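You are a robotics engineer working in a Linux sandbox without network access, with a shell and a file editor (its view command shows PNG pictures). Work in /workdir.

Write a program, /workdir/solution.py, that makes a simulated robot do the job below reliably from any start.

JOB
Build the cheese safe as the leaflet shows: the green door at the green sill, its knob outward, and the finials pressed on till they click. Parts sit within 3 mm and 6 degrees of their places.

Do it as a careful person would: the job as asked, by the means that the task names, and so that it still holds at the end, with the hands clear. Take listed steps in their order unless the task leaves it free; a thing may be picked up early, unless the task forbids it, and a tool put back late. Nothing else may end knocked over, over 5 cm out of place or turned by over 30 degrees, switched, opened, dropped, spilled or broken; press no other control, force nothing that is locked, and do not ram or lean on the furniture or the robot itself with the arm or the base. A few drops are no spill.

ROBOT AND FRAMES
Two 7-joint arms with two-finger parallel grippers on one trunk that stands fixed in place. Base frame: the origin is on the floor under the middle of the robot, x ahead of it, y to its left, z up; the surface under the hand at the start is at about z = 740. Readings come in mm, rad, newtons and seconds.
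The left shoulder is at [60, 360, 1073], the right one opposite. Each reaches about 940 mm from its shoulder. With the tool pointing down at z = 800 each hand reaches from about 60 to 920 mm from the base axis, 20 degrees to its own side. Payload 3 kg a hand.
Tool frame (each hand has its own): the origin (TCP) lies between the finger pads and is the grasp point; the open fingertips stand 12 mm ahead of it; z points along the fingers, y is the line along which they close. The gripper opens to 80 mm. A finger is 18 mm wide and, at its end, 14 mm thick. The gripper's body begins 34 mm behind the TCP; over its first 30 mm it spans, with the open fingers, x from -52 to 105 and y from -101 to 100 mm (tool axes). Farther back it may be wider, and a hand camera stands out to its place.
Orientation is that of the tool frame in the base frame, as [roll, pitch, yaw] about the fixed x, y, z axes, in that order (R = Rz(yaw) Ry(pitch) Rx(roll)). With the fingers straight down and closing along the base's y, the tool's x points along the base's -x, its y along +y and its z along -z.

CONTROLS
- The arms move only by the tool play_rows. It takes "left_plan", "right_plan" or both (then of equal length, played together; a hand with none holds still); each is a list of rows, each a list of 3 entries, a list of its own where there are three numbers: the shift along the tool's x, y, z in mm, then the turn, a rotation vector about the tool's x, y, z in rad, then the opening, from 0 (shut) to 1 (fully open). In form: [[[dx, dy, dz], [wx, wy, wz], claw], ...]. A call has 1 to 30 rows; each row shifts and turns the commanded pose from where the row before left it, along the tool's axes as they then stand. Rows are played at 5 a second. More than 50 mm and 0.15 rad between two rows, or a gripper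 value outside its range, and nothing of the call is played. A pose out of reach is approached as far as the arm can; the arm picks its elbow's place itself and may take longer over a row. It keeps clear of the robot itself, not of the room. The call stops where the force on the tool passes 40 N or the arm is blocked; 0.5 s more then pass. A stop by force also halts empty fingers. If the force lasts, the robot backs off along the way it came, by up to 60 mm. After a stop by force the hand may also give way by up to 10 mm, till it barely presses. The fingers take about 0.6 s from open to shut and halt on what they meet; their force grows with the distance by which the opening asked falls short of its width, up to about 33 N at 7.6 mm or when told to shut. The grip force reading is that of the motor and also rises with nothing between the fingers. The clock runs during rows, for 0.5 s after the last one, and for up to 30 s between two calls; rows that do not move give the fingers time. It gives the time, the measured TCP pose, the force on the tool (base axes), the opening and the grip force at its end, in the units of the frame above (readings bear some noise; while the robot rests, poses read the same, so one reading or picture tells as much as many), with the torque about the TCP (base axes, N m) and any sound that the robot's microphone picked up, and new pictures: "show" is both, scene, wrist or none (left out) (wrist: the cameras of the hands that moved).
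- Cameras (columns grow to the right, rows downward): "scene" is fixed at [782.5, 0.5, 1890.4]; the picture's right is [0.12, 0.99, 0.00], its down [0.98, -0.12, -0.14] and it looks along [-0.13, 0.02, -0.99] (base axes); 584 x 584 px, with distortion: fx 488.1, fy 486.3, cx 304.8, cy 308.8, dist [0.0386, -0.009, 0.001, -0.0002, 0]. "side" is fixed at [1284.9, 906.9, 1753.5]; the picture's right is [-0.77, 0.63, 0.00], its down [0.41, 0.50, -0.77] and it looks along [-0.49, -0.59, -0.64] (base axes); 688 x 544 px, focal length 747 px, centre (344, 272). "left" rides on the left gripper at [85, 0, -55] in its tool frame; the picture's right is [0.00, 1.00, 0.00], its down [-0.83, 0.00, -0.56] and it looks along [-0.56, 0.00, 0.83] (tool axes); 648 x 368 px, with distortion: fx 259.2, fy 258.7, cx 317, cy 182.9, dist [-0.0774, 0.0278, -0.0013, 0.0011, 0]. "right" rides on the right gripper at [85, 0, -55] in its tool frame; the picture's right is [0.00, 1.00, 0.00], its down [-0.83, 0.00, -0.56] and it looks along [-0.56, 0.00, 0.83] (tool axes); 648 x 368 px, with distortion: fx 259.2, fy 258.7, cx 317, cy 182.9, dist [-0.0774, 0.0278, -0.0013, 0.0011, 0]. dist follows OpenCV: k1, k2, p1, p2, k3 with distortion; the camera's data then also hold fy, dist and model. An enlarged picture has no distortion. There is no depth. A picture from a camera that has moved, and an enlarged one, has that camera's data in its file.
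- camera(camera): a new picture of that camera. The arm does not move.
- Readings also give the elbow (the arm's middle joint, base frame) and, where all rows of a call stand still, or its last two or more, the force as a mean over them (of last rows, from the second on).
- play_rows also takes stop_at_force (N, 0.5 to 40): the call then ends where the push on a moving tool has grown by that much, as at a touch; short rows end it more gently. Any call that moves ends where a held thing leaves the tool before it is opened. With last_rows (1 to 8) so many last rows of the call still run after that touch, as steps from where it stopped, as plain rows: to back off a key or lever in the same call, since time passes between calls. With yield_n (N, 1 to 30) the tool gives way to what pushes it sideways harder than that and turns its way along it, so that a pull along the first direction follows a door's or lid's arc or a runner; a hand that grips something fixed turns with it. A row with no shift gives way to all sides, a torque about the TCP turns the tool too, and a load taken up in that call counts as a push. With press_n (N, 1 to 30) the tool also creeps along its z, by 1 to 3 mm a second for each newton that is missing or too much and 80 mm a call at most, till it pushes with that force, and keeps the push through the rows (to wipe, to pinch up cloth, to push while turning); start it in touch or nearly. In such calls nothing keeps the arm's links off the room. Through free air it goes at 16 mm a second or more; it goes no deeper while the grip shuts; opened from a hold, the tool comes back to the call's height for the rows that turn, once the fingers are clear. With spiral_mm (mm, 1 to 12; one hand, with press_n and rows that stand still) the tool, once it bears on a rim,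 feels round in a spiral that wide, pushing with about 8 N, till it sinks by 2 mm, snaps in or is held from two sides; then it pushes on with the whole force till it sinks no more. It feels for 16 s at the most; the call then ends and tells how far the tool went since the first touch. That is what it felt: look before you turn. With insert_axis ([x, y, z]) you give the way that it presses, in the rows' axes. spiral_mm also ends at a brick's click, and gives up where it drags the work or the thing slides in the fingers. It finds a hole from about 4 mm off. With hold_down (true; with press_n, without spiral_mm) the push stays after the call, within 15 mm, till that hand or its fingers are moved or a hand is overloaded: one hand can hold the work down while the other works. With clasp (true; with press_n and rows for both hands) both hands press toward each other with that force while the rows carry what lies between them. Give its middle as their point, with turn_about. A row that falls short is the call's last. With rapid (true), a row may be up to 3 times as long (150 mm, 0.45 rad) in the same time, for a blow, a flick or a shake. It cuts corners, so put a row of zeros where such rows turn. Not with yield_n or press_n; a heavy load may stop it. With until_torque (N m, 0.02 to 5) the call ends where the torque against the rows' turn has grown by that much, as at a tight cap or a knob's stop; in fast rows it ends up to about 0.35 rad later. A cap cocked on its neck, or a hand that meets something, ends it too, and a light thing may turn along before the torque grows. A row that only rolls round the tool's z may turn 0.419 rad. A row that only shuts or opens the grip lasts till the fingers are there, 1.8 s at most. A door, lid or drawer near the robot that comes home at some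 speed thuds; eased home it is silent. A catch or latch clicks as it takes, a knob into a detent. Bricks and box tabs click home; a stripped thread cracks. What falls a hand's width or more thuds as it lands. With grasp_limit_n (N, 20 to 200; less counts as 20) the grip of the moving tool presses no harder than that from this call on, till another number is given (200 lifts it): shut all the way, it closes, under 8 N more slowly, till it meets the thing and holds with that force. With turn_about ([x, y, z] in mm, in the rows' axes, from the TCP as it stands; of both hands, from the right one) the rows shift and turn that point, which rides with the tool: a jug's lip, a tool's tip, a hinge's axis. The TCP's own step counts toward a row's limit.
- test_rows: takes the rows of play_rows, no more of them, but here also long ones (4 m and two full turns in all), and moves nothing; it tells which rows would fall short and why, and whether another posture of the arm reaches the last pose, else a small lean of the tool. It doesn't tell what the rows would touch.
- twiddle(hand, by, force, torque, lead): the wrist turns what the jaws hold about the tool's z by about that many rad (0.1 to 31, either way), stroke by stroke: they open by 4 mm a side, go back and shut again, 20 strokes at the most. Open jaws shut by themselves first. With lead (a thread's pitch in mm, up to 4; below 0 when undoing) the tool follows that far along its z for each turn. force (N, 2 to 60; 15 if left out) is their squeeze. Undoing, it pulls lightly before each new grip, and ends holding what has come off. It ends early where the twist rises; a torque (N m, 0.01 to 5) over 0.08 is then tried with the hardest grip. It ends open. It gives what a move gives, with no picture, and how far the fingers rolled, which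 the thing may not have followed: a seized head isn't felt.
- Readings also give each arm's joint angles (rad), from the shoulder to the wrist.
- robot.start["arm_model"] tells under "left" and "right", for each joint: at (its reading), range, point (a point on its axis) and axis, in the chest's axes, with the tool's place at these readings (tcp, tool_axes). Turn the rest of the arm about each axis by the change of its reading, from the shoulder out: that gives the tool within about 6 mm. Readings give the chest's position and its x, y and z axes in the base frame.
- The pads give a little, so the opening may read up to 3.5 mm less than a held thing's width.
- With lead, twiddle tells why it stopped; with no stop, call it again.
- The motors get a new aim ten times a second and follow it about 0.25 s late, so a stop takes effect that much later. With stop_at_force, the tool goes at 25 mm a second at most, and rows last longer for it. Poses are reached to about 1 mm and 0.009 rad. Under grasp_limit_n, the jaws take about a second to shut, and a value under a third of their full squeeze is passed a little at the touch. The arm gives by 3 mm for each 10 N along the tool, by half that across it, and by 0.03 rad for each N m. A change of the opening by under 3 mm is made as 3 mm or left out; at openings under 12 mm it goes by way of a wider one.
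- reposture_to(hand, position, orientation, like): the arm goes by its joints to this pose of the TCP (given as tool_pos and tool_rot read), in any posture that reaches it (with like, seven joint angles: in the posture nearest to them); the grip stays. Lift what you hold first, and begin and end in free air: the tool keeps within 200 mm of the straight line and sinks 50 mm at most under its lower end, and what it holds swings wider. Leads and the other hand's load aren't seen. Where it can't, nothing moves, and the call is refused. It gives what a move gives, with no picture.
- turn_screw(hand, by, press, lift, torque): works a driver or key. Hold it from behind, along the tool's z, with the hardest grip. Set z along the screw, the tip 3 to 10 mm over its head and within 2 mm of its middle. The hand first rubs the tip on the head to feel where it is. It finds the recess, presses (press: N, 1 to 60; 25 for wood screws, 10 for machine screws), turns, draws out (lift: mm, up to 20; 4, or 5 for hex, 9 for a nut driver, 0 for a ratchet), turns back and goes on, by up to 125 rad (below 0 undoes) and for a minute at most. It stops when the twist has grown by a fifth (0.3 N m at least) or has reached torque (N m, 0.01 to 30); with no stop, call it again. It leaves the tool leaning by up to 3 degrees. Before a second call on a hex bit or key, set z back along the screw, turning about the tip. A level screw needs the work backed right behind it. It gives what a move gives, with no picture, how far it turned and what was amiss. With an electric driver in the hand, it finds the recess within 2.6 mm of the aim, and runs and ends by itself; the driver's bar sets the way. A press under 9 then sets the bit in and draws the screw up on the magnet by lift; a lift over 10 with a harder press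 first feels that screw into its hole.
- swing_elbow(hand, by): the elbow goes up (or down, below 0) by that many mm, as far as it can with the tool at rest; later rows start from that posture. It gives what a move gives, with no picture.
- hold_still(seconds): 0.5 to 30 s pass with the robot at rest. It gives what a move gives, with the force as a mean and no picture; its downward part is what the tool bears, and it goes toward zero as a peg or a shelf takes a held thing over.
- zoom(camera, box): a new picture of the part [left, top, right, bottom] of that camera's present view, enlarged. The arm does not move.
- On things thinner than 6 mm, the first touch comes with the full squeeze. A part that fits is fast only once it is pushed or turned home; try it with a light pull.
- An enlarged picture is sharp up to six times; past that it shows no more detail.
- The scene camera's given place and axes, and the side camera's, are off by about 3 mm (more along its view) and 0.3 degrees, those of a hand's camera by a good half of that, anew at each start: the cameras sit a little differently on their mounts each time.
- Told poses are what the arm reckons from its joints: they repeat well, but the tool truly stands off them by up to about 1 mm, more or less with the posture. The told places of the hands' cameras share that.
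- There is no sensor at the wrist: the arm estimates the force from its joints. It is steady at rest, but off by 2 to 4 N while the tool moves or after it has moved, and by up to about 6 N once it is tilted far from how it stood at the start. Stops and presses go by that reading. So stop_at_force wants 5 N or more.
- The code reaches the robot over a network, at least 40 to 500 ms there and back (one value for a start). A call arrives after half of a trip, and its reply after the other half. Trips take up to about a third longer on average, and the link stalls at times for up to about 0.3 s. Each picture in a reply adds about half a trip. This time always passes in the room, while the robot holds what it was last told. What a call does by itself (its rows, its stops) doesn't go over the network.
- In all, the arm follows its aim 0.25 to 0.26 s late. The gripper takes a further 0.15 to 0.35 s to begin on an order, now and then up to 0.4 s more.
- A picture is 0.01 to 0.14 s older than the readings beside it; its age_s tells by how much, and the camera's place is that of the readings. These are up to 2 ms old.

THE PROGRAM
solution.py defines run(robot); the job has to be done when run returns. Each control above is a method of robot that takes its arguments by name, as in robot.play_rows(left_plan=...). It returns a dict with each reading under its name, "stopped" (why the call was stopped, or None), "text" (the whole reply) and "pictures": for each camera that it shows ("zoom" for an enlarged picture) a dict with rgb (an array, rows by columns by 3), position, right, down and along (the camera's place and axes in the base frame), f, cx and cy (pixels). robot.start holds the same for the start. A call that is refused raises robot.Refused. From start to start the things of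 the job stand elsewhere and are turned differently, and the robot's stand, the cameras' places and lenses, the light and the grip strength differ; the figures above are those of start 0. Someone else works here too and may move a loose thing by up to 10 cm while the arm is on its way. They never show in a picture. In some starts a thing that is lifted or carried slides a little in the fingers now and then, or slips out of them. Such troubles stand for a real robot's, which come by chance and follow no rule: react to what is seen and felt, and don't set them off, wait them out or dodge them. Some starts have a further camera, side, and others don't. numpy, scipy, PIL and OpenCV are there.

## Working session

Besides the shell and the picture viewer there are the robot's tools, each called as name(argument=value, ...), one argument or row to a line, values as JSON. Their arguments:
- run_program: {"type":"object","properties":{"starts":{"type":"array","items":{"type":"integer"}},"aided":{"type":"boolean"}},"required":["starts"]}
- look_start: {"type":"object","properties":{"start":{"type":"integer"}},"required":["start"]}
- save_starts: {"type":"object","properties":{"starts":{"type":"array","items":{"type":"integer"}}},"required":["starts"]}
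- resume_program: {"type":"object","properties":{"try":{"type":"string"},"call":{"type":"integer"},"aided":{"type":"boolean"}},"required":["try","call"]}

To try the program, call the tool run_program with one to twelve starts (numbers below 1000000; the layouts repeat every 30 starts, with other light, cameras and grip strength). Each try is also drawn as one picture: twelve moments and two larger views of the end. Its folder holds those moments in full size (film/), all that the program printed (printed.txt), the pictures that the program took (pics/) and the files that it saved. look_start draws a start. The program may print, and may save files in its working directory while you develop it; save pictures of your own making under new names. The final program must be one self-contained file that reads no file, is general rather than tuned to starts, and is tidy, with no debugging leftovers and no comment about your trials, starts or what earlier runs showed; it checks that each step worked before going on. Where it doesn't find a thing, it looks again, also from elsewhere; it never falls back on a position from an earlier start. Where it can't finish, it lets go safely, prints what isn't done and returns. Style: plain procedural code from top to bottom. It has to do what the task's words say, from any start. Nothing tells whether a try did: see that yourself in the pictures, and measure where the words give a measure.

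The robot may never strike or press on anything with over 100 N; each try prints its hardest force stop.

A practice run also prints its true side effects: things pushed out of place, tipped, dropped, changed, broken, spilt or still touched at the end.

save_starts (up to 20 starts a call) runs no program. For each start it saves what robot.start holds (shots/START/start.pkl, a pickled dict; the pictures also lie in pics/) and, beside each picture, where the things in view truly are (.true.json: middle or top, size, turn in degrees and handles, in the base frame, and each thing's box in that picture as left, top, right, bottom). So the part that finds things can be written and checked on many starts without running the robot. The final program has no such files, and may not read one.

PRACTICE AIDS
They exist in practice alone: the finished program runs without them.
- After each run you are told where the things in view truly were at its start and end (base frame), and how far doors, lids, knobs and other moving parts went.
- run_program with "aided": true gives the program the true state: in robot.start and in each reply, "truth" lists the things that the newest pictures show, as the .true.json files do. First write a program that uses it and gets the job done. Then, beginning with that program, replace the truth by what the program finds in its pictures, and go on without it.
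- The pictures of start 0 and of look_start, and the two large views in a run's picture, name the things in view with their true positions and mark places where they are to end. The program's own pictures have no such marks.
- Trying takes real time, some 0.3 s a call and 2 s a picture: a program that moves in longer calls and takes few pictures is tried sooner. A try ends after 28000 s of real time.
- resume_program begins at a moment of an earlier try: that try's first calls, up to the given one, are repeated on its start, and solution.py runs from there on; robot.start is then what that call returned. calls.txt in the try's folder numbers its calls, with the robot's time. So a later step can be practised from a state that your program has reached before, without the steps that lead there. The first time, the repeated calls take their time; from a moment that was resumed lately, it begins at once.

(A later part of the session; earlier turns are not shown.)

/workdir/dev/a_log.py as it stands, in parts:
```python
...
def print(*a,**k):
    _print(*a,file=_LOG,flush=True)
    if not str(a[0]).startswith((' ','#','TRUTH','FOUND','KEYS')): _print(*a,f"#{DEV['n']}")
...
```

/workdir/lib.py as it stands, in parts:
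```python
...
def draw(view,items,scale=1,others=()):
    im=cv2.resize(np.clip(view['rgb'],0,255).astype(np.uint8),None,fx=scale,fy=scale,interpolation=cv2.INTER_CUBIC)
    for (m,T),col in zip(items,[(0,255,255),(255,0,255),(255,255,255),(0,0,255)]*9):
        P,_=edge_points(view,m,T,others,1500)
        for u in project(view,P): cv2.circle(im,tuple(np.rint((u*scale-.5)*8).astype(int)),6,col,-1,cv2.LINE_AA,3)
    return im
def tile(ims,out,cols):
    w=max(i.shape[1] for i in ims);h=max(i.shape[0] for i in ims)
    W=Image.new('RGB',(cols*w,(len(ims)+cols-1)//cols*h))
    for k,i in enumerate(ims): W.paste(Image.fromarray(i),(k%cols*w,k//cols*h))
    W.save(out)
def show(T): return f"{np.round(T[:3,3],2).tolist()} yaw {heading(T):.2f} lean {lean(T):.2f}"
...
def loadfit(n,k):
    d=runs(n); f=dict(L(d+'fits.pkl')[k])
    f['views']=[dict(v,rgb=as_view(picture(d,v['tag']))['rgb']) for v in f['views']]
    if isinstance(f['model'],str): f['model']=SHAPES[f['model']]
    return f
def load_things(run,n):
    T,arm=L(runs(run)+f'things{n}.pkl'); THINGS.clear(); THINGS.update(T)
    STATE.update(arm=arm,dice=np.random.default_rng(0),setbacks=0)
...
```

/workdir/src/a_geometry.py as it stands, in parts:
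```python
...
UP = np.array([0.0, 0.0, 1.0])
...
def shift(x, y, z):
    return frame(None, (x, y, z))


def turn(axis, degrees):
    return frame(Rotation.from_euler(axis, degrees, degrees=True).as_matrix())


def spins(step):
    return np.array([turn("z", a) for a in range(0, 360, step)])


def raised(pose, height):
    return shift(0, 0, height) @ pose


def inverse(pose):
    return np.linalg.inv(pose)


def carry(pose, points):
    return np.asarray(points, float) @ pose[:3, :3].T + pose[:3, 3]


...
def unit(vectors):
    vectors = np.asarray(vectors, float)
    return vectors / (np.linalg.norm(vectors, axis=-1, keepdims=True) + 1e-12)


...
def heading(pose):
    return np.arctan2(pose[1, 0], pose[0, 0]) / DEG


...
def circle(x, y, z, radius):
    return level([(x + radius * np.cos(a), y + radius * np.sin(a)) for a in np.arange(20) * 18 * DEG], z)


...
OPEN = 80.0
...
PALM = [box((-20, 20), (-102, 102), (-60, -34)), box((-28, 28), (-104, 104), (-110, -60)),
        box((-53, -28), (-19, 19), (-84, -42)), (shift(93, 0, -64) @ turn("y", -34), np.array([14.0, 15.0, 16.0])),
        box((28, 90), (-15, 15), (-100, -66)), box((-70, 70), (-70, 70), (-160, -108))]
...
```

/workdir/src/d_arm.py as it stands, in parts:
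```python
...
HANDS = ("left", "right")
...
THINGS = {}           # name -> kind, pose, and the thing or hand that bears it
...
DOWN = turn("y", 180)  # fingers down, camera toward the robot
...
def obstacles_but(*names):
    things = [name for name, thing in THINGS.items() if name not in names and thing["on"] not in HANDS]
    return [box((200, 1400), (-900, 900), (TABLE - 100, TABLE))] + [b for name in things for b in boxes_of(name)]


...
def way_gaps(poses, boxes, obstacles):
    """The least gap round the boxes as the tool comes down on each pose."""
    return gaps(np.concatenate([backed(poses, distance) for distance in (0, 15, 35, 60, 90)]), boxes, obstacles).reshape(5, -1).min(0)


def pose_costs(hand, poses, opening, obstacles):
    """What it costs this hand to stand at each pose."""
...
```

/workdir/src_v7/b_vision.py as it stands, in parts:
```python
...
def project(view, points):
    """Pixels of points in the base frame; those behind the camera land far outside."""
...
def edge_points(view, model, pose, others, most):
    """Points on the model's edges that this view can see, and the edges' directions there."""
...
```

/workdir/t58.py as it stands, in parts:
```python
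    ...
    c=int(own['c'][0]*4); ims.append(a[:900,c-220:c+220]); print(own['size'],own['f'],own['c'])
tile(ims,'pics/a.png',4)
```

```bash
cd /workdir && cat > t59.py <<'E'
from lib import *
load_things('035_start24',1)
for n,t in THINGS.items():
    if t['kind'] in('floor','rack','board','roof','leaflet'): print(n,show(t['pose']))
floor, rack = THINGS["floor"]["pose"], THINGS["rack"]["pose"]
middle = (rack[:3, 3] + THINGS["roof"]["pose"][:3, 3]) / 2
home = shift(max(rack[0, 3] - 35, 600), middle[1], floor[2, 3]) @ turn("z", heading(rack) + np.round((heading(floor) - heading(rack)) / 90) * 90)
toward = unit(carry(inverse(floor), home[:3, 3]))
grips = np.concatenate([shift(*toward * lead + 12 * UP) @ spins(90) @ DOWN for lead in (20, 55)])
ob=obstacles_but('floor')
for end in (floor,home):
    P=raised(end,8)@grips
    print(show(end)); print(way_gaps(P,PALM,ob).round(),[pose_costs(h,P,OPEN,ob).round(1) for h in HANDS])
E
python t59.py; grep -n "plan post 3" -A75 runs/035_start25/log.txt | grep -v "^[0-9]*-miss" | cut -c1-170 | head -56
```

```text
floor [636.65, -22.29, 764.0] yaw -0.77 lean 0.00
roof [598.67, 248.05, 762.0] yaw 1.16 lean 0.00
rack [620.38, -294.07, 740.0] yaw 0.09 lean 0.00
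board [628.58, 248.5, 740.0] yaw 1.30 lean 0.00
leaflet [364.12, 305.52, 740.0] yaw -0.23 lean 0.00
[636.65, -22.29, 764.0] yaw -0.77 lean 0.00
[30. 30. 30. 30. 30. 30. 30. 30.] [array([0.1, inf, 0.1, 0.1, inf, inf, inf, inf]), array([0.2, 0.2, 0.2, inf, inf, inf, inf, inf])]
[600.0, -23.01, 764.0] yaw 0.09 lean 0.00
[30. 30. 30. 30. 30. 30. 30. 30.] [array([inf, inf, inf, inf, inf, inf, inf, inf]), array([inf, inf, inf, inf, inf, inf, inf, inf])]
34:#48 t116 plan post 3: right c1.4 to set_in [735.0, 53.0] h135 tilt 15/15 yaw -0/1 q[0.2, 0.2, 0.1, 1.9, -0.1, 0.8, 0.3] w24
35-    fit3 post [15] s0.67 d[0.6, -0.8, 0.2] r[-0.0, 0.0, 0.4] -> [704.9, -195.4, 766.0] y-179.7 l0.0
36-    fit4 postH [16] s0.66 d[-1.4, 0.0, 2.2] r[0.0, 0.8, 0.2] -> [735.6, 52.7, 974.5] y-179.0 l0.6
37-    fit5 floor [16] s0.61 d[-0.6, -0.7, 0.0] r[-0.0, 0.0, 0.6] -> [657.3, -29.9, 764.0] y91.9 l0.0
38-    fit6 postH [17] s0.63 d[-0.6, 0.5, -0.2] r[-0.1, -0.5, 0.1] -> [737.9, 53.3, 824.4] y-178.6 l0.7
39-    fit7 floor [17] s0.80 d[0.0, -0.1, -0.1] r[0.0, 0.0, -0.1] -> [657.5, -29.8, 763.9] y91.8 l0.0
40-    #62 r [732.4, 52.0, 910.8] F[0.1, -0.2, 2.4] w24.1 {'stop_at_force': 8} | stopped in row 5 (right hand): TOUCH
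41-    LOWER post 3 False 
43-    fit8 postH [18] s0.59 d[0.5, -0.6, -0.2] r[0.1, -1.2, -0.0] -> [737.8, 52.1, 830.6] y-178.0 l1.5
44-    fit9 floor [18] s0.79 d[-0.3, 0.1, -0.2] r[0.0, 0.0, 0.1] -> [657.3, -30.1, 763.8] y91.8 l0.0
45-    #69 r [733.4, 52.1, 910.8] F[0.3, -0.9, 1.7] w24.1 {'stop_at_force': 8} | stopped in row 5 (right hand): TOUCH
46-    LOWER post 3 False 
48-    fit10 postH [19] s0.67 d[-0.1, 0.1, -0.1] r[0.1, 1.9, -0.0] -> [730.5, 52.9, 838.1] y-178.1 l1.9
49-    fit11 floor [19] s0.76 d[0.1, -0.1, -0.0] r[0.0, 0.0, 0.0] -> [657.5, -30.0, 764.0] y91.8 l0.0
50-    #76 r [734.6, 51.6, 909.4] F[0.2, -0.6, 1.0] w24.1 {'stop_at_force': 8} | stopped in row 5 (right hand): TOUCH
51-    LOWER post 3 False 
53-    #81 r [731.5, 52.4, 910.8] F[0.3, -0.7, 1.6] w24.1 {'stop_at_force': 8} | stopped in row 4 (right hand): TOUCH
54-    LOWER post 3 False 
56-      true#84 post [732, 53, 910] -178
57-    fit12 postH [20] s0.62 d[-0.3, -0.0, 0.1] r[-0.0, -0.1, 0.1] -> [735.3, 52.5, 831.2] y-178.1 l0.2
58-    fit13 floor [20] s0.80 d[0.1, 0.1, -0.1] r[0.0, 0.0, -0.1] -> [657.3, -29.9, 763.9] y91.8 l0.0
59-    #88 r [732.0, 54.1, 910.8] F[0.2, -1.2, 1.7] w24.1 {'stop_at_force': 8} | stopped in row 4 (right hand): TOUCH
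60-    LOWER post 3 False 
62-    #92 r [733.7, 51.5, 910.9] F[1.4, -0.4, 2.1] w24.1 {'stop_at_force': 8} | stopped in row 4 (right hand): TOUCH
63-    LOWER post 3 False 
65-      true#95 post [732, 53, 903] -178
66-    fit14 postH [21] s0.61 d[-0.1, -0.3, -0.1] r[-0.0, 0.5, 0.0] -> [733.5, 53.4, 823.3] y-178.5 l0.7
67-    fit15 floor [21] s0.83 d[-0.1, -0.2, 0.1] r[0.0, -0.0, 0.0] -> [657.5, -30.0, 764.1] y91.8 l0.0
68-    #97 r [736.1, 52.8, 911.1] F[0.6, -0.9, 1.0] w24.1 {'stop_at_force': 8} | stopped in row 5 (right hand): TOUCH
69-    LOWER post 3 False 
71-    #103 r [728.9, 53.4, 911.0] F[1.6, -1.4, 2.6] w24.1 {'stop_at_force': 8} | stopped in row 4 (right hand): TOUCH
72-    LOWER post 3 False 
74-      true#106 post [732, 54, 917] -178
75-    fit16 postH [22] s0.67 d[-0.1, 0.5, 0.1] r[0.1, 0.6, 0.1] -> [733.1, 53.5, 837.9] y-178.4 l0.9
76-    fit17 floor [22] s0.80 d[-0.1, 0.1, -0.3] r[0.0, 0.0, 0.1] -> [657.4, -30.1, 763.7] y91.9 l0.0
77-    #109 r [735.4, 53.2, 910.9] F[1.1, -0.3, 2.7] w24.1 {'stop_at_force': 8} | stopped in row 4 (right hand): TOUCH
78-    LOWER post 3 False 
80-    #112 r [731.2, 51.1, 910.8] F[0.2, -0.7, 0.9] w24.1 {'stop_at_force': 8} | stopped in row 4 (right hand): TOUCH
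81-    LOWER post 3 False 
83-    fit18 postH [23] s0.65 d[-0.4, 0.0, 0.0] r[-0.0, 0.2, 0.1] -> [734.7, 53.0, 830.8] y-178.6 l0.4
84-    fit19 floor [23] s0.81 d[0.3, 0.0, -0.1] r[0.0, 0.0, -0.1] -> [657.3, -29.8, 763.9] y91.8 l0.0
85-    #120 r [733.2, 51.9, 898.9] F[1.2, -1.8, 3.0] w24.1 {'stop_at_force': 8} | stopped in row 8 (right hand): TOUCH
86-    LOWER post 3 True 
87-    fit20 post* [24] s0.65 d[0.1, 0.8, -0.4] r[-0.1, -0.1, 0.6] -> [734.7, 51.8, 763.5] y-177.7 l0.1
88-#126 t272 plan post 2: right c0.9 to set_in [575.0, 48.0] h135 tilt 0/0 yaw -180/2 q[0.1, 0.2, 0.1, 1.9, -0.0, 1.1, -2.9] w24
89-    fit21 post [25] s0.67 d[-1.2, 0.0, 0.0] r[0.0, 0.0, -0.0] -> [634.5, -196.1, 765.9] y90.1 l0.0
90-    fit22 postH [26] s0.78 d[-2.0, -0.1, 1.1] r[-0.0, 0.3, 0.1] -> [576.7, 48.1, 974.5] y-88.5 l0.1
91-    fit23 comb [26] s0.50 d[0.3, -0.1, 0.5] r[0.0, 0.0, 0.1] -> [657.4, -29.6, 764.5] y91.8 l0.0
92-      true#137 post [574, 48, 905] -88
93-    fit24 postH [27] s0.69 d[-0.7, 0.1, 0.1] r[0.0, -0.5, 0.1] -> [577.4, 48.1, 824.6] y-88.2 l0.5
94-    fit25 comb [27] s0.65 d[-0.3, -0.3, -0.6] r[0.0, 0.0, 0.0] -> [657.7, -29.9, 763.4] y91.8 l0.0
95-    #140 r [572.6, 47.9, 910.6] F[0.0, 0.1, 2.1] w23.7 {'stop_at_force': 8} | stopped in row 5 (right hand): TOUCH
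96-    LOWER post 2 False 
98-    fit26 postH [28] s0.70 d[0.7, 0.3, -0.2] r[0.2, 1.0, 0.3] -> [572.5, 46.2, 830.6] y-88.4 l1.0
99-    fit27 comb [28] s0.61 d[0.3, 0.0, -0.4] r[0.0, 0.0, -0.0] -> [657.7, -29.6, 763.6] y91.8 l0.0
100-    #146 r [574.0, 47.4, 898.6] F[-0.2, 0.2, 1.5] w23.7 {'stop_at_force': 8} | stopped in row 7 (right hand): TOUCH
```

```bash
cd /workdir && python - <<'E'
from lib import *
load_things('035_start24',1)
for n,t in THINGS.items():
    if t['kind'] in('finial',): print(n,show(t['pose']))
ims=[]
for k in (6,12,18):
    fp=loadfit('035_start25',k); ff=loadfit('035_start25',k+1); v=fp['views'][0]
    a=draw(ff['views'][-1],[(ff['model'],ff['result'])],3,ff['others'])
    P,_=edge_points(v,fp['model'],fp['result'],fp['others'],1500)
    for u in project(v,P): cv2.circle(a,tuple(np.rint((u*3-.5)*8).astype(int)),8,(255,0,255),-1,cv2.LINE_AA,3)
    c=(project(v,fp['result'][:3,3])*3).astype(int); y0=max(c[1]-250,0); ims.append(a[y0:y0+650,c[0]-250:c[0]+250])
tile(ims,'pics/a.png',3)
E
grep -n "green\|FOUND" runs/035_start24/log.txt | head -8 | cut -c1-420
```

```text
finial 1 [750.0, 162.0, 752.0] yaw 0.00 lean 0.00
finial 2 [747.0, 222.0, 752.0] yaw 0.00 lean 0.00
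finial 3 [747.0, 282.0, 752.0] yaw 0.00 lean 0.00
finial 4 [744.0, 342.0, 752.0] yaw 0.00 lean 0.00
11:    green 0.64 [750.0, 162.0, 755.0]
12:    green 0.67 [750.0, 162.0, 767.0]
13:    green 0.42 [747.0, 159.0, 785.0]
14:    green 0.63 [747.0, 222.0, 755.0]
15:    green 0.68 [747.0, 222.0, 767.0]
16:    green 0.42 [747.0, 216.0, 785.0]
17:    green 0.63 [747.0, 285.0, 755.0]
18:    green 0.67 [747.0, 282.0, 767.0]
```

View /workdir/pics/a.png

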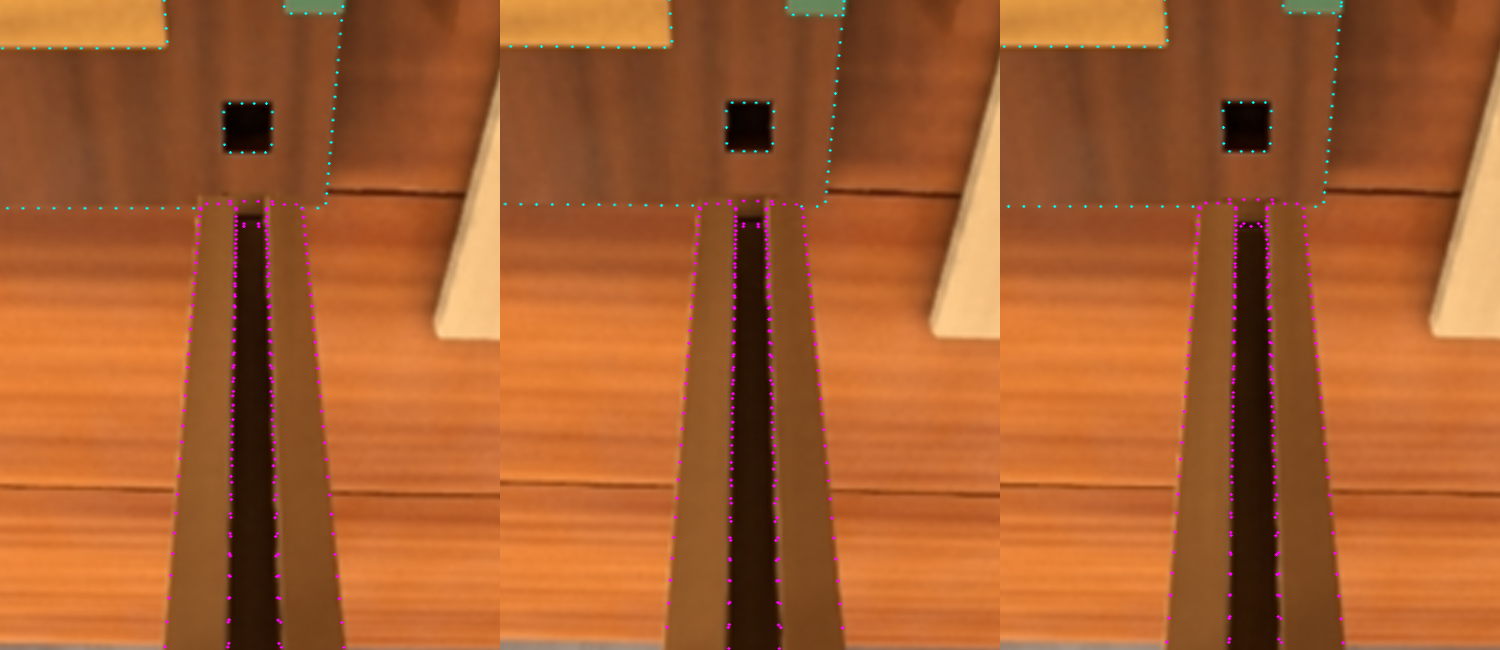

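```bash
cd /workdir && wc -l src/*.py && cat build.sh && ls dev runs | head -80
```

```text
   238 src/a_geometry.py
   216 src/b_vision.py
   204 src/c_search.py
   230 src/d_arm.py
   232 src/e_motion.py
   292 src/f_find.py
   627 src/g_job.py
  2039 total
#!/bin/bash
# build.sh [dev files...]
cd /workdir; cat src/*.py > solution.py; for f in "$@"; do cat dev/$f*.py >> solution.py; done; python -m py_compile solution.py && wc -l solution.py
dev:
a_log.py
c_diag.py
l_lower.py
p_probe.py
s_swing.py
x_slip.py

runs:
003_start0
004_start0
005_start0
006_start0
007_start0
008_start6
009_start0
010_start0
011_start0
012_start1
012_start2
012_start3
012_start4
013_start1
013_start2
013_start3
013_start4
014_start18
014_start3
014_start5
014_start6
015_start18
015_start3
015_start5
015_start6
016_start5
017_start5
018_start18
018_start3
018_start5
018_start6
019_start0
019_start18
020_start0
020_start6
021_start0
021_start6
022_start0
022_start18
022_start6
023_start0
023_start6
024_start1
024_start2
024_start4
024_start7
025_start0
025_start18
025_start3
025_start6
026_start1
026_start2
026_start4
026_start7
027_start1
027_start2
027_start4
027_start7
028_start1
029_start1
029_start2
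029_start29
029_start9
030_start2
030_start6
031_start0
031_start1
031_start18
031_start2
031_start3
031_start4
```

```bash
cd /workdir && cat src/a_geometry.py
```

```text
from contextlib import suppress
from functools import partial
from itertools import chain, islice

import cv2
import numpy as np
from scipy.optimize import linear_sum_assignment
from scipy.spatial.transform import Rotation
from scipy.stats import qmc

# ---------------------------------------------------------------- poses (4 x 4, mm)

DEG = np.pi / 180
UP = np.array([0.0, 0.0, 1.0])


def frame(rotation=None, position=(0, 0, 0)):
    pose = np.eye(4)
    if rotation is not None:
        pose[:3, :3] = rotation
    pose[:3, 3] = position
    return pose


def shift(x, y, z):
    return frame(None, (x, y, z))


def turn(axis, degrees):
    return frame(Rotation.from_euler(axis, degrees, degrees=True).as_matrix())


def spins(step):
    return np.array([turn("z", a) for a in range(0, 360, step)])


def raised(pose, height):
    return shift(0, 0, height) @ pose


def inverse(pose):
    return np.linalg.inv(pose)


def carry(pose, points):
    return np.asarray(points, float) @ pose[:3, :3].T + pose[:3, 3]


def carry_each(poses, point):
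    return poses[:, :3, :3] @ point + poses[:, :3, 3]


def unit(vectors):
    vectors = np.asarray(vectors, float)
    return vectors / (np.linalg.norm(vectors, axis=-1, keepdims=True) + 1e-12)


def rotvec(rotation):
    return Rotation.from_matrix(rotation).as_rotvec()


def heading(pose):
    return np.arctan2(pose[1, 0], pose[0, 0]) / DEG


def euler(pose):
    rest = turn("z", -heading(pose)) @ pose
    return [float(np.arctan2(-rest[1, 2], rest[1, 1])), float(np.arctan2(-rest[2, 0], rest[0, 0])), float(heading(pose) * DEG)]


def lean(pose):
    return np.arccos(np.clip(pose[2, 2], -1, 1)) / DEG


def levelled(pose):
    """The pose stood upright."""
    return along(UP, pose[:3, 3], pose[:3, 0])


def apart(a, b):
    """Distance (mm) and angle (degrees) between two poses."""
    return np.linalg.norm(a[:3, 3] - b[:3, 3]), np.linalg.norm(rotvec(a[:3, :3].T @ b[:3, :3])) / DEG


def along(axis, position, x_near=(1.0, 0.0, 0.0)):
    """The pose at position whose z is axis and whose x is nearest to x_near."""
    z = unit(axis)
    y = np.cross(z, x_near)
    y = unit(y if np.linalg.norm(y) > 1e-3 else np.cross(z, [0.3, 0.5, 0.8]))
    return frame(np.column_stack([np.cross(y, z), y, z]), position)


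# ---------------------------------------------------------------- shapes
# A shape has straight edges, turned solids (axis point and a profile of radius, height), and
# boxes (pose, half sizes) that stand for it where it hides things or is in the way.

def box(xs, ys, zs):
    spans = np.array([xs, ys, zs], float)
    return shift(*spans.mean(1)), np.abs(spans[:, 1] - spans[:, 0]) / 2


def placed(pose, boxes):
    return [(pose @ centre, half) for centre, half in boxes]


def outline(points):
    points = np.array(points, float)
    return list(np.stack([points, np.roll(points, -1, 0)], 1))


def rectangle(xs, ys):
    return [(xs[0], ys[0]), (xs[1], ys[0]), (xs[1], ys[1]), (xs[0], ys[1])]


def level(corners, z):
    return outline([(x, y, z) for x, y in corners])


def prism(corners, low, high):
    return level(corners, low) + level(corners, high) + [np.array([(x, y, low), (x, y, high)]) for x, y in corners]


def circle(x, y, z, radius):
    return level([(x + radius * np.cos(a), y + radius * np.sin(a)) for a in np.arange(20) * 18 * DEG], z)


def shape(edges=(), boxes=(), turned=(), bulk=()):
    """bulk: further boxes, around the turned solids, that are in the way but hide nothing."""
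    return {"edges": np.array(edges, float).reshape(-1, 2, 3), "boxes": list(boxes),
            "turned": [(np.array(at, float), np.array(profile, float)) for at, profile in turned],
            "bulk": list(boxes) + list(bulk)}


def combined(parts):
    """One shape made of several (shape, pose); turned solids must stand upright in it."""
    return {"edges": np.concatenate([carry(pose, model["edges"]) for model, pose in parts]),
            "boxes": [b for model, pose in parts for b in placed(pose, model["boxes"])],
            "turned": [(carry(pose, at), profile) for model, pose in parts for at, profile in model["turned"]],
            "bulk": [b for model, pose in parts for b in placed(pose, model["bulk"])]}


def corners_of(boxes):
    signs = np.array([(x, y, z) for x in (-1, 1) for y in (-1, 1) for z in (-1, 1)])
    return np.concatenate([carry(pose, signs * half) for pose, half in boxes])


TABLE = 740.0
PITCH = 80.0          # from the middle of the safe to a post, along each axis
FLOOR_THICK = 24.0
BOARD_THICK = 12.0
TENON = 12.0
POST_HIGH = 140.0     # from shoulder to shoulder
PIN_TOP = 168.0
PANEL_HIGH = 138.0
ROOF_THICK = 12.0
FINIAL_HIGH = 33.0
CORNERS = [(-PITCH, -PITCH), (PITCH, -PITCH), (PITCH, PITCH), (-PITCH, PITCH)]

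# Floor: origin in the middle of its top, x toward the sill.
FLOOR = shape(
    prism(rectangle((-105, 105), (-105, 105)), -FLOOR_THICK, 0) + level(rectangle((-58, 58), (-58, 58)), 1.2)
    + level(rectangle((89.5, 105), (-50, 50)), 0.2)
    + [e for x, y in CORNERS for e in level(rectangle((x - 7.1, x + 7.1), (y - 7.1, y + 7.1)), 0)],
    [box((-105, 105), (-105, 105), (-FLOOR_THICK, 0))])

# Post: origin in the middle of its lower shoulder, grooves toward +x and +y.
POST = shape(
    prism([(-12, -12), (12, -12), (12, -3.6), (6.3, -3.6), (6.3, 3.6), (12, 3.6), (12, 12), (3.6, 12), (3.6, 6.3),
           (-3.6, 6.3), (-3.6, 12), (-12, 12)], 0, POST_HIGH) + prism(rectangle((-7, 7), (-7, 7)), 1 - TENON, 0),
    [box((-12, 6.3), (-12, 6.3), (0, POST_HIGH)), box((-12, 12), (-12, -3.6), (0, POST_HIGH)),
     box((-12, -3.6), (-12, 12), (0, POST_HIGH)), box((3.6, 12), (3.6, 12), (0, POST_HIGH)),
     box((-7, 7), (-7, 7), (-TENON, 0))],
    [((0, 0, 0), [(5, POST_HIGH), (5, PIN_TOP - 2), (3, PIN_TOP)])],
    [box((-5, 5), (-5, 5), (POST_HIGH, PIN_TOP))])
POST_ENDS = shape([e for e in prism(rectangle((-7, 7), (-7, 7)), 1 - TENON, -2) if e[0, 2] < -2], POST["boxes"],
                  [((0, 0, 0), [(5, POST_HIGH + 4), (5, PIN_TOP - 2), (3, PIN_TOP)])])
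POST_TOP = shape([np.maximum(e, (-99, -99, POST_HIGH - 35)) for e in POST["edges"] if e[:, 2].max() == POST_HIGH], POST["boxes"], POST["turned"])
POST_MIDDLE = shift(0, 0, POST_HIGH / 2)

# Panel and door: origin in the middle of the lower edge, x across it (toward the door's knob).
PANEL_EDGES = (prism(rectangle((-3, 3), (-73, 73)), 4, PANEL_HIGH - 4) + prism(rectangle((-3, 3), (-57, 57)), 16, 122)
               + level(rectangle((-2, 2), (-71, 71)), 0) + level(rectangle((-2, 2), (-71, 71)), PANEL_HIGH))
PANEL_RAILS = [box((-3, 3), (-73, -57), (4, 134)), box((-3, 3), (57, 73), (4, 134)),
               box((-3, 3), (-73, 73), (4, 16)), box((-3, 3), (-73, 73), (122, 134)), box((-0.4, 0.4), (-60, 60), (14, 124))]
PANEL_SLAB = box((-3, 3), (-73, 73), (0, PANEL_HIGH))
PANEL_FEET = np.array([(0.0, -72.0, 0.0), (0.0, 72.0, 0.0)])
PANEL = shape(PANEL_EDGES, PANEL_RAILS, (), [PANEL_SLAB])
KNOB_EDGES = [carry(shift(0, 0, 129) @ turn("y", 90), e) for e in circle(0, 0, 9.3, 5.7) + circle(0, 0, 14, 5.7)]
KNOB_EDGES += [np.array([(x0, side * y, 129), (x1, side * y, 129)]) for side in (-1, 1) for x0, x1, y in ((3, 9, 2.5), (10, 13.5, 6))]
DOOR = shape(PANEL_EDGES + KNOB_EDGES, PANEL_RAILS + [box((10, 13.5), (-4, 4), (125, 133))], (), [PANEL_SLAB, box((3, 15), (-6, 6), (123, 135))])
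KNOB = shape(KNOB_EDGES, DOOR["boxes"])

# Roof: origin in the middle of its underside.
ROOF = shape(
    prism(rectangle((-104.6, 104.6), (-104.6, 104.6)), 0, ROOF_THICK) + [e for x, y in CORNERS for e in circle(x, y, ROOF_THICK, 6)],
    [box((-104.6, 104.6), (-104.6, 104.6), (0, ROOF_THICK))],
    [((0, 0, 0), [(20, 12), (20, 15.5), (12.8, 16), (12.8, 44.5), (17, 47.5), (14, 54.8)])],
    [box((-17, 17), (-17, 17), (12, 55))])

# Finial: origin in the middle of its foot, z toward its head.
FINIAL_PROFILE = [(11, 0), (12, 1.5), (12, 18), (9.1, 21), (11, 26), (8.1, 31.2)]
FINIAL = shape(circle(0, 0, 0, 5.4), (), [((0, 0, 0), FINIAL_PROFILE)], [box((-11, 11), (-11, 11), (0, FINIAL_HIGH))])
FINIAL_RIMS = np.array([circle(0, 0, z, radius) for radius, z in FINIAL_PROFILE])[:, :, 0]
FINIAL_MIDDLE = np.array([0.0, 0.0, 15.0])

# Rack: origin on the table under its middle, x along the rows of slots, y toward the posts' row.
RACK_SLOTS = (-105, -35, 35, 105)
SLOT_DEEP = 16.0
RACK = shape(
    prism(rectangle((-140, 140), (-135, 135)), 0, BOARD_THICK) + prism(rectangle((-125, 125), (80, 120)), BOARD_THICK, 26)
    + prism(rectangle((-125, 125), (-125, 45)), BOARD_THICK, 28),
    [box((-140, 140), (-135, 135), (0, BOARD_THICK)), box((-125, 125), (80, 120), (0, 26)),
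     box((-125, 125), (-125, 45), (0, 28))])

# Roof board: origin on the table under its middle, x toward the finials' end.
BOARD = shape(prism(rectangle((-150, 150), (-125, 125)), 0, BOARD_THICK), [box((-150, 150), (-125, 125), (0, BOARD_THICK))],
              (), [box((-120, 60), (-90, 90), (0, BOARD_THICK + 10))])

# Leaflet: origin on the table under its middle, x toward its printed side; it leans back.
LEAFLET = shape(outline([(96.5, -211, 3), (96.5, 211, 3), (-56, 211, 265), (-56, -211, 265)]), (), (),
                [box((-110, 110 - 40 * k), (-225, 225), (0, 70 * (k + 1))) for k in range(4)])

SHAPES = {"floor": FLOOR, "post": POST, "panel": PANEL, "door": DOOR, "roof": ROOF, "finial": FINIAL,
          "rack": RACK, "board": BOARD, "leaflet": LEAFLET}

# The hand, in the tool's frame.
OPEN = 80.0
FINGER_EDGES = np.array([
    [(8.6, 9.35, 9.8), (8.6, 9.35, -4.6)], [(9.0, 14.2, 8.3), (8.8, 14.3, -4.6)], [(8.5, 9.0, 10.35), (8.5, 2.0, 10.35)],
    [(8.8, 14.3, -5.2), (8.8, 9.6, -5.2)], [(8.3, 8.0, -5.35), (-7.7, 8.0, -5.35)], [(-8.1, 7.6, -5.35), (-8.1, 1.0, -5.35)]])
PALM = [box((-20, 20), (-102, 102), (-60, -34)), box((-28, 28), (-104, 104), (-110, -60)),
        box((-53, -28), (-19, 19), (-84, -42)), (shift(93, 0, -64) @ turn("y", -34), np.array([14.0, 15.0, 16.0])),
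        box((28, 90), (-15, 15), (-100, -66)), box((-70, 70), (-70, 70), (-160, -108))]


def finger_boxes(width):
    return [box((-x, x), side * (width / 2 + np.array(ys)), zs) for side in (-1, 1)
            for x, ys, zs in ((9, (0, 14), (-6, 12)), (11, (8, 27), (-34, -5)))]
```

```bash
cd /workdir && cat src/d_arm.py
```

```text
# ---------------------------------------------------------------- the arms' reach and room

HANDS = ("left", "right")
SIDE = {"left": 1, "right": -1}
STATE = {}            # the robot, its last reading, and what is kept for each hand
THINGS = {}           # name -> kind, pose, and the thing or hand that bears it
REST_POSTURE = np.array([0.0, 0.0, 0.0, 1.9, 0.0, 1.2, -0.8])
HIGH = TABLE + 330    # where an empty hand travels
CLEAR = TABLE + 250   # where its fingers are over everything but the leaflet
DOWN = turn("y", 180)  # fingers down, camera toward the robot
NEAR = 30.0           # gaps wider than this are not worked out


def arm_model(start, hand):
    model, chest = start["arm_model"][hand], frame(np.array(start["chest axes"]).T, start["chest position"])
    return {"at": np.array(model["at"]), "range": np.array(model["range"]), "points": carry(chest, model["point"]),
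            "axes": unit(model["axis"]) @ chest[:3, :3].T, "tool": chest @ frame(np.array(model["tool_axes"]).T, model["tcp"])}


def arm_at(arm, postures):
    """For n postures: a point on each joint's axis, the axes, and the tool's pose."""
    angles = (postures - arm["at"])[..., None, None]
    cross = np.cross(np.eye(3), arm["axes"][:, None])
    joints = np.tile(np.eye(4), (len(postures), 7, 1, 1))
    joints[..., :3, :3] += np.sin(angles) * cross + (1 - np.cos(angles)) * (cross @ cross)
    joints[..., :3, 3] = arm["points"] - (joints[..., :3, :3] @ arm["points"][..., None])[..., 0]
    for k in range(1, 7):
        joints[:, k] = joints[:, k - 1] @ joints[:, k]
    points = (joints[..., :3, :3] @ arm["points"][..., None])[..., 0] + joints[..., :3, 3]
    return points, (joints[..., :3, :3] @ arm["axes"][..., None])[..., 0], joints[:, 6] @ arm["tool"]


def follow(arm, postures, poses, rounds, toward=None):
    """The postures that reach the poses with the least joint motion (or nearest to toward), and by how many mm they miss."""
    for k in range(rounds + 1):
        points, axes, tools = arm_at(arm, postures)
        spin = Rotation.from_matrix(poses[:, :3, :3] @ tools[:, :3, :3].transpose(0, 2, 1)).as_rotvec()
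        error = np.hstack([(poses[:, :3, 3] - tools[:, :3, 3]) / 1000, spin])
        if k == rounds:
            return postures, np.linalg.norm(error * [1000, 1000, 1000, 200, 200, 200], axis=1)
        columns = np.concatenate([np.cross(axes, tools[:, None, :3, 3] - points) / 1000, axes], 2)
        drift = 0.3 * (toward - postures) * [1, 1, 1, 0, 1, 0, 0] if toward is not None and k < rounds - 3 else 0 * postures
        wanted = error[..., None] - columns.transpose(0, 2, 1) @ drift[..., None]
        step = drift + (columns @ np.linalg.solve(columns.transpose(0, 2, 1) @ columns + 1e-4 * np.eye(6), wanted))[..., 0]
        step /= np.maximum(np.abs(step).max(1, keepdims=True) / 0.6, 1)
        postures = np.clip(postures + step, *arm["range"].T)


def strain(arm, postures, miss):
    """A cost for postures near a joint's end or full stretch, or with the elbow behind the stand; infinite where they will not do."""
    room = np.minimum(postures - arm["range"][:, 0], arm["range"][:, 1] - postures)
    room[:, 3] = np.minimum(room[:, 3], postures[:, 3] - 0.6)
    room[:, 6] -= 0.15
    behind = -arm_at(arm, postures)[0][:, 3, 0]
    cost = (np.maximum(0.6 - room, 0) ** 2).sum(1) * 8 + np.maximum(behind, 0) / 25
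    return np.where((miss < 2) & (room.min(1) > 0.13) & (behind < 50), cost, np.inf)


def postures_for(arm, poses):
    """For each pose a few postures, the elbow further in or out and the wrist either way round, and their strain."""
    seeds = np.array([REST_POSTURE + [-0.6 * swing, 0.3, swing, -0.2, 0, 0, roll] for swing in (0, -0.8, 0.8) for roll in (-1.5, 1.5)])
    seeds = np.tile(seeds, (len(poses), 1))
    postures, miss = follow(arm, seeds, np.repeat(poses, 6, 0), 16, seeds)
    cost = strain(arm, postures, miss) + 0.3 * postures[:, 2] ** 2 + 0.1 * postures[:, 4] ** 2
    return postures.reshape(-1, 6, 7), cost.reshape(-1, 6)


def gaps(poses, boxes, obstacles):
    """For each pose, the least gap between the boxes that ride on it and the obstacles (below 0: they overlap)."""
    least = np.full(len(poses), NEAR)
    a, half_a = poses[:, None] @ np.array([b[0] for b in boxes]), np.array([b[1] for b in boxes])
    b, half_b = np.array([b[0] for b in obstacles]), np.array([b[1] for b in obstacles])
    span_a, span_b = (np.abs(a[..., :3, :3]) @ half_a[..., None])[..., 0], (np.abs(b[:, :3, :3]) @ half_b[..., None])[..., 0]
    n, i, j = np.nonzero((np.abs(a[:, :, None, :3, 3] - b[:, :3, 3]) < span_a[:, :, None] + span_b + NEAR).all(-1))
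    own, other = a[n, i, :3, :3], b[j, :3, :3]
    own_axes, other_axes = own.transpose(0, 2, 1), other.transpose(0, 2, 1)
    axes = unit(np.concatenate([own_axes, other_axes, np.cross(own_axes[:, :, None], other_axes[:, None]).reshape(-1, 9, 3)], 1))
    gap = (np.abs(axes @ (a[n, i, :3, 3] - b[j, :3, 3])[..., None]) - np.abs(axes @ own) @ half_a[i, :, None]
           - np.abs(axes @ other) @ half_b[j, :, None])[..., 0]
    np.minimum.at(least, n, np.where(np.abs(axes).sum(-1) > 0.5, gap, -np.inf).max(1))
    return least


def link_gaps(arm, postures, obstacles):
    """The least gap between the obstacles and the wrist and forearm."""
    points, axes, tools = arm_at(arm, postures)
    least = np.full(len(postures), NEAR)
    for z, link in ((tools[:, :3, 2], box((-135, 135), (-55, 55), (-55, 55))),
                    (unit(points[:, 4] - points[:, 3]), box((-60, 60), (-125, 125), (-420, 55)))):
        y = unit(axes[:, 5] - z * (axes[:, 5] * z).sum(1, keepdims=True))
        poses = np.tile(np.eye(4), (len(postures), 1, 1))
        poses[:, :3] = np.stack([np.cross(y, z), y, z, points[:, 5]], -1)
        least = np.minimum(least, gaps(poses, [link], obstacles))
    return least


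def boxes_of(name, which="bulk"):
    return placed(THINGS[name]["pose"], SHAPES[THINGS[name]["kind"]][which])


def room_of(name, margin=0):
    """The corners of the room that a thing takes, with a margin round it."""
    return corners_of([(pose, half + margin) for pose, half in boxes_of(name)])


def obstacles_but(*names):
    things = [name for name, thing in THINGS.items() if name not in names and thing["on"] not in HANDS]
    return [box((200, 1400), (-900, 900), (TABLE - 100, TABLE))] + [b for name in things for b in boxes_of(name)]


def sweep(a, b, long_way, count):
    """count poses on the way from a to b, which turns about the upright the short or the long way round."""
    spin = Rotation.from_matrix(b[:3, :3] @ a[:3, :3].T)
    z, w = spin.as_quat()[2:]
    yaw = (2 * np.arctan2(z, w) + np.pi) % (2 * np.pi) - np.pi
    tip = (Rotation.from_rotvec(-yaw * UP) * spin).as_rotvec()
    yaw -= 2 * np.pi * np.copysign(long_way, yaw)
    parts = np.arange(1, count + 1)[:, None] / count
    poses = np.tile(np.eye(4), (count, 1, 1))
    poses[:, :3, :3] = (Rotation.from_rotvec(parts * yaw * UP) * Rotation.from_rotvec(parts * tip)).as_matrix() @ a[:3, :3]
    poses[:, :3, 3] = a[:3, 3] + parts * (b[:3, 3] - a[:3, 3])
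    return poses


def at_height(pose, z):
    return raised(pose, z - pose[2, 3])


def aloft(hand, pose):
    """The pose raised to travelling height and, far out, drawn in toward the shoulder."""
    out = (pose[:3, 3] - STATE["arm"][hand]["points"][1]) * [1, 1, 0]
    return shift(*-unit(out) * np.clip(np.linalg.norm(out) - 660, 0, 90)) @ at_height(pose, HIGH + 80 * (lean(pose @ DOWN) > 45))


def backed(poses, distance):
    """The tool's poses drawn back, as straight up as what lies between the open fingers allows."""
    poses, across = poses.copy(), poses[..., :3, 1]
    poses[..., :3, 3] += unit(UP - across * across[..., 2:]) * distance
    return poses


def way_gaps(poses, boxes, obstacles):
    """The least gap round the boxes as the tool comes down on each pose."""
    return gaps(np.concatenate([backed(poses, distance) for distance in (0, 15, 35, 60, 90)]), boxes, obstacles).reshape(5, -1).min(0)


def pose_costs(hand, poses, opening, obstacles):
    """What it costs this hand to stand at each pose."""
    gap = np.minimum(way_gaps(poses, PALM, obstacles), way_gaps(poses, finger_boxes(opening), obstacles) + 3)
    free = np.flatnonzero((gap > np.clip(5 - STATE["setbacks"], 1, 4)) & (np.abs(poses[:, 2, 1]) < 0.72))
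    cost = np.full(len(poses), np.inf)
    if len(free):
        postures, costs = postures_for(STATE["arm"][hand], poses[free])
        found = np.isfinite(costs)
        costs[found] += np.where(link_gaps(STATE["arm"][hand], postures[found], obstacles) > 10, 0, np.inf)
        cost[free] = costs.min(1) + 4 / gap[free]
    return cost


def path_costs(hand, postures, paths, obstacles):
    """What it costs to follow each path of poses from its posture, as the arm would."""
    arm, cost = STATE["arm"][hand], np.zeros(len(paths))
    for k in range(paths.shape[1]):
        live = np.flatnonzero(np.isfinite(cost))
        if len(live):
            postures[live], miss = follow(arm, postures[live], paths[live, k], 3)
            gap = link_gaps(arm, postures[live], obstacles)
            cost[live] = np.where(gap > 10, np.maximum(cost[live], strain(arm, postures[live], miss)), np.inf)
    return cost


def variety(size):
    """Random costs, so that a step that keeps failing is tried in other ways."""
    return STATE["dice"].random(size) * np.clip(STATE["setbacks"] - 1, 0, 3)


def carrying_height(name, option):
    """The tool's height at which the gripped thing passes over all others but the leaflet."""
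    corners = carry(inverse(option["grip"]), corners_of(SHAPES[THINGS[name]["kind"]]["bulk"]))
    hangs = -min((corners @ option[end][2, :3]).min() for end in ("pick", "place"))
    return max(corners_of(obstacles_but(name, "leaflet"))[:, 2].max() + 30 + hangs, CLEAR + 10)


def carry_plans(name, grips, goals, spare):
    """Yields ways to take a thing to one of the goals, the easiest first. The jaws open by spare more than it is thick.
    grips: (cost, the tool's pose on the thing, its turns that leave it looking the same, thickness); goals: (cost, pose, the step that ends the move)."""
    obstacles, thing, options = obstacles_but(name), THINGS[name], []
    for hand in HANDS if goals else ():
        for grip_cost, grip, turns, thick in grips:
            picks = thing["pose"] @ turns @ grip
            places = np.concatenate([goal @ turns @ grip for _, goal, _ in goals])
            pick_costs = np.where(way_gaps(picks, PALM, boxes_of(name)) > 0, pose_costs(hand, picks, thick + spare, obstacles), np.inf)
            if not np.isfinite(pick_costs).any():
                continue
            costs = grip_cost + pick_costs[:, None] + pose_costs(hand, places, thick + spare, obstacles)
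            costs += np.repeat([cost for cost, _, _ in goals], len(turns)) + variety(costs.shape)
            costs += 0.1 * (3 - np.einsum("aij,bij->ab", picks[:, :3, :3], places[:, :3, :3]))
            for a, b in zip(*np.nonzero(np.isfinite(costs))):
                options.append({"cost": costs[a, b], "hand": hand, "grip": grip, "pick": picks[a], "place": places[b],
                                "finish": goals[b // len(turns)][2], "thick": thick, "opening": thick + spare})
    options.sort(key=lambda option: option["cost"])
    for first in range(0, min(len(options), 400), 40):
        plans = [plan for hand in HANDS for plan in with_paths(name, [o for o in options[first:first + 40] if o["hand"] == hand])]
        yield from sorted(plans, key=lambda plan: plan["cost"])[:4]


def with_paths(name, options):
    """Those options (of one hand) that can be carried through, each with its first posture and its way."""
    if not options:
        return []
    hand, obstacles, plans = options[0]["hand"], obstacles_but(name), []
    postures, costs = postures_for(STATE["arm"][hand], np.array([aloft(hand, option["pick"]) for option in options]))
    for number, option in enumerate(options):
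        high = carrying_height(name, option)
        lifted, over = at_height(option["pick"], high), at_height(option["place"], high)
        load = placed(inverse(option["grip"]), SHAPES[THINGS[name]["kind"]]["bulk"])
        for long_way in (0, 1):
            across = sweep(lifted, over, long_way, 14)
            if gaps(across, PALM + load, obstacles).min() > 10:
                stops = [aloft(hand, lifted), at_height(lifted, CLEAR), option["pick"], lifted, over, option["place"], at_height(over, CLEAR), aloft(hand, over)]
                path = np.concatenate([across if a is lifted else sweep(a, b, 0, 2) for a, b in zip(stops, stops[1:])])
                plans += [dict(option, number=number, posture=posture, high=high, across=across, path=path, cost=option["cost"] + 0.3 * cost + long_way)
                          for posture, cost in zip(postures[number], costs[number]) if np.isfinite(cost)]
    if not plans:
        return []
    costs = path_costs(hand, np.array([plan["posture"] for plan in plans]), np.array([plan["path"] for plan in plans]), obstacles)
    plans = [dict(plan, cost=plan["cost"] + cost) for plan, cost in zip(plans, costs) if np.isfinite(cost)]
    return list({plan["number"]: plan for plan in sorted(plans, key=lambda plan: -plan["cost"])}.values())
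```

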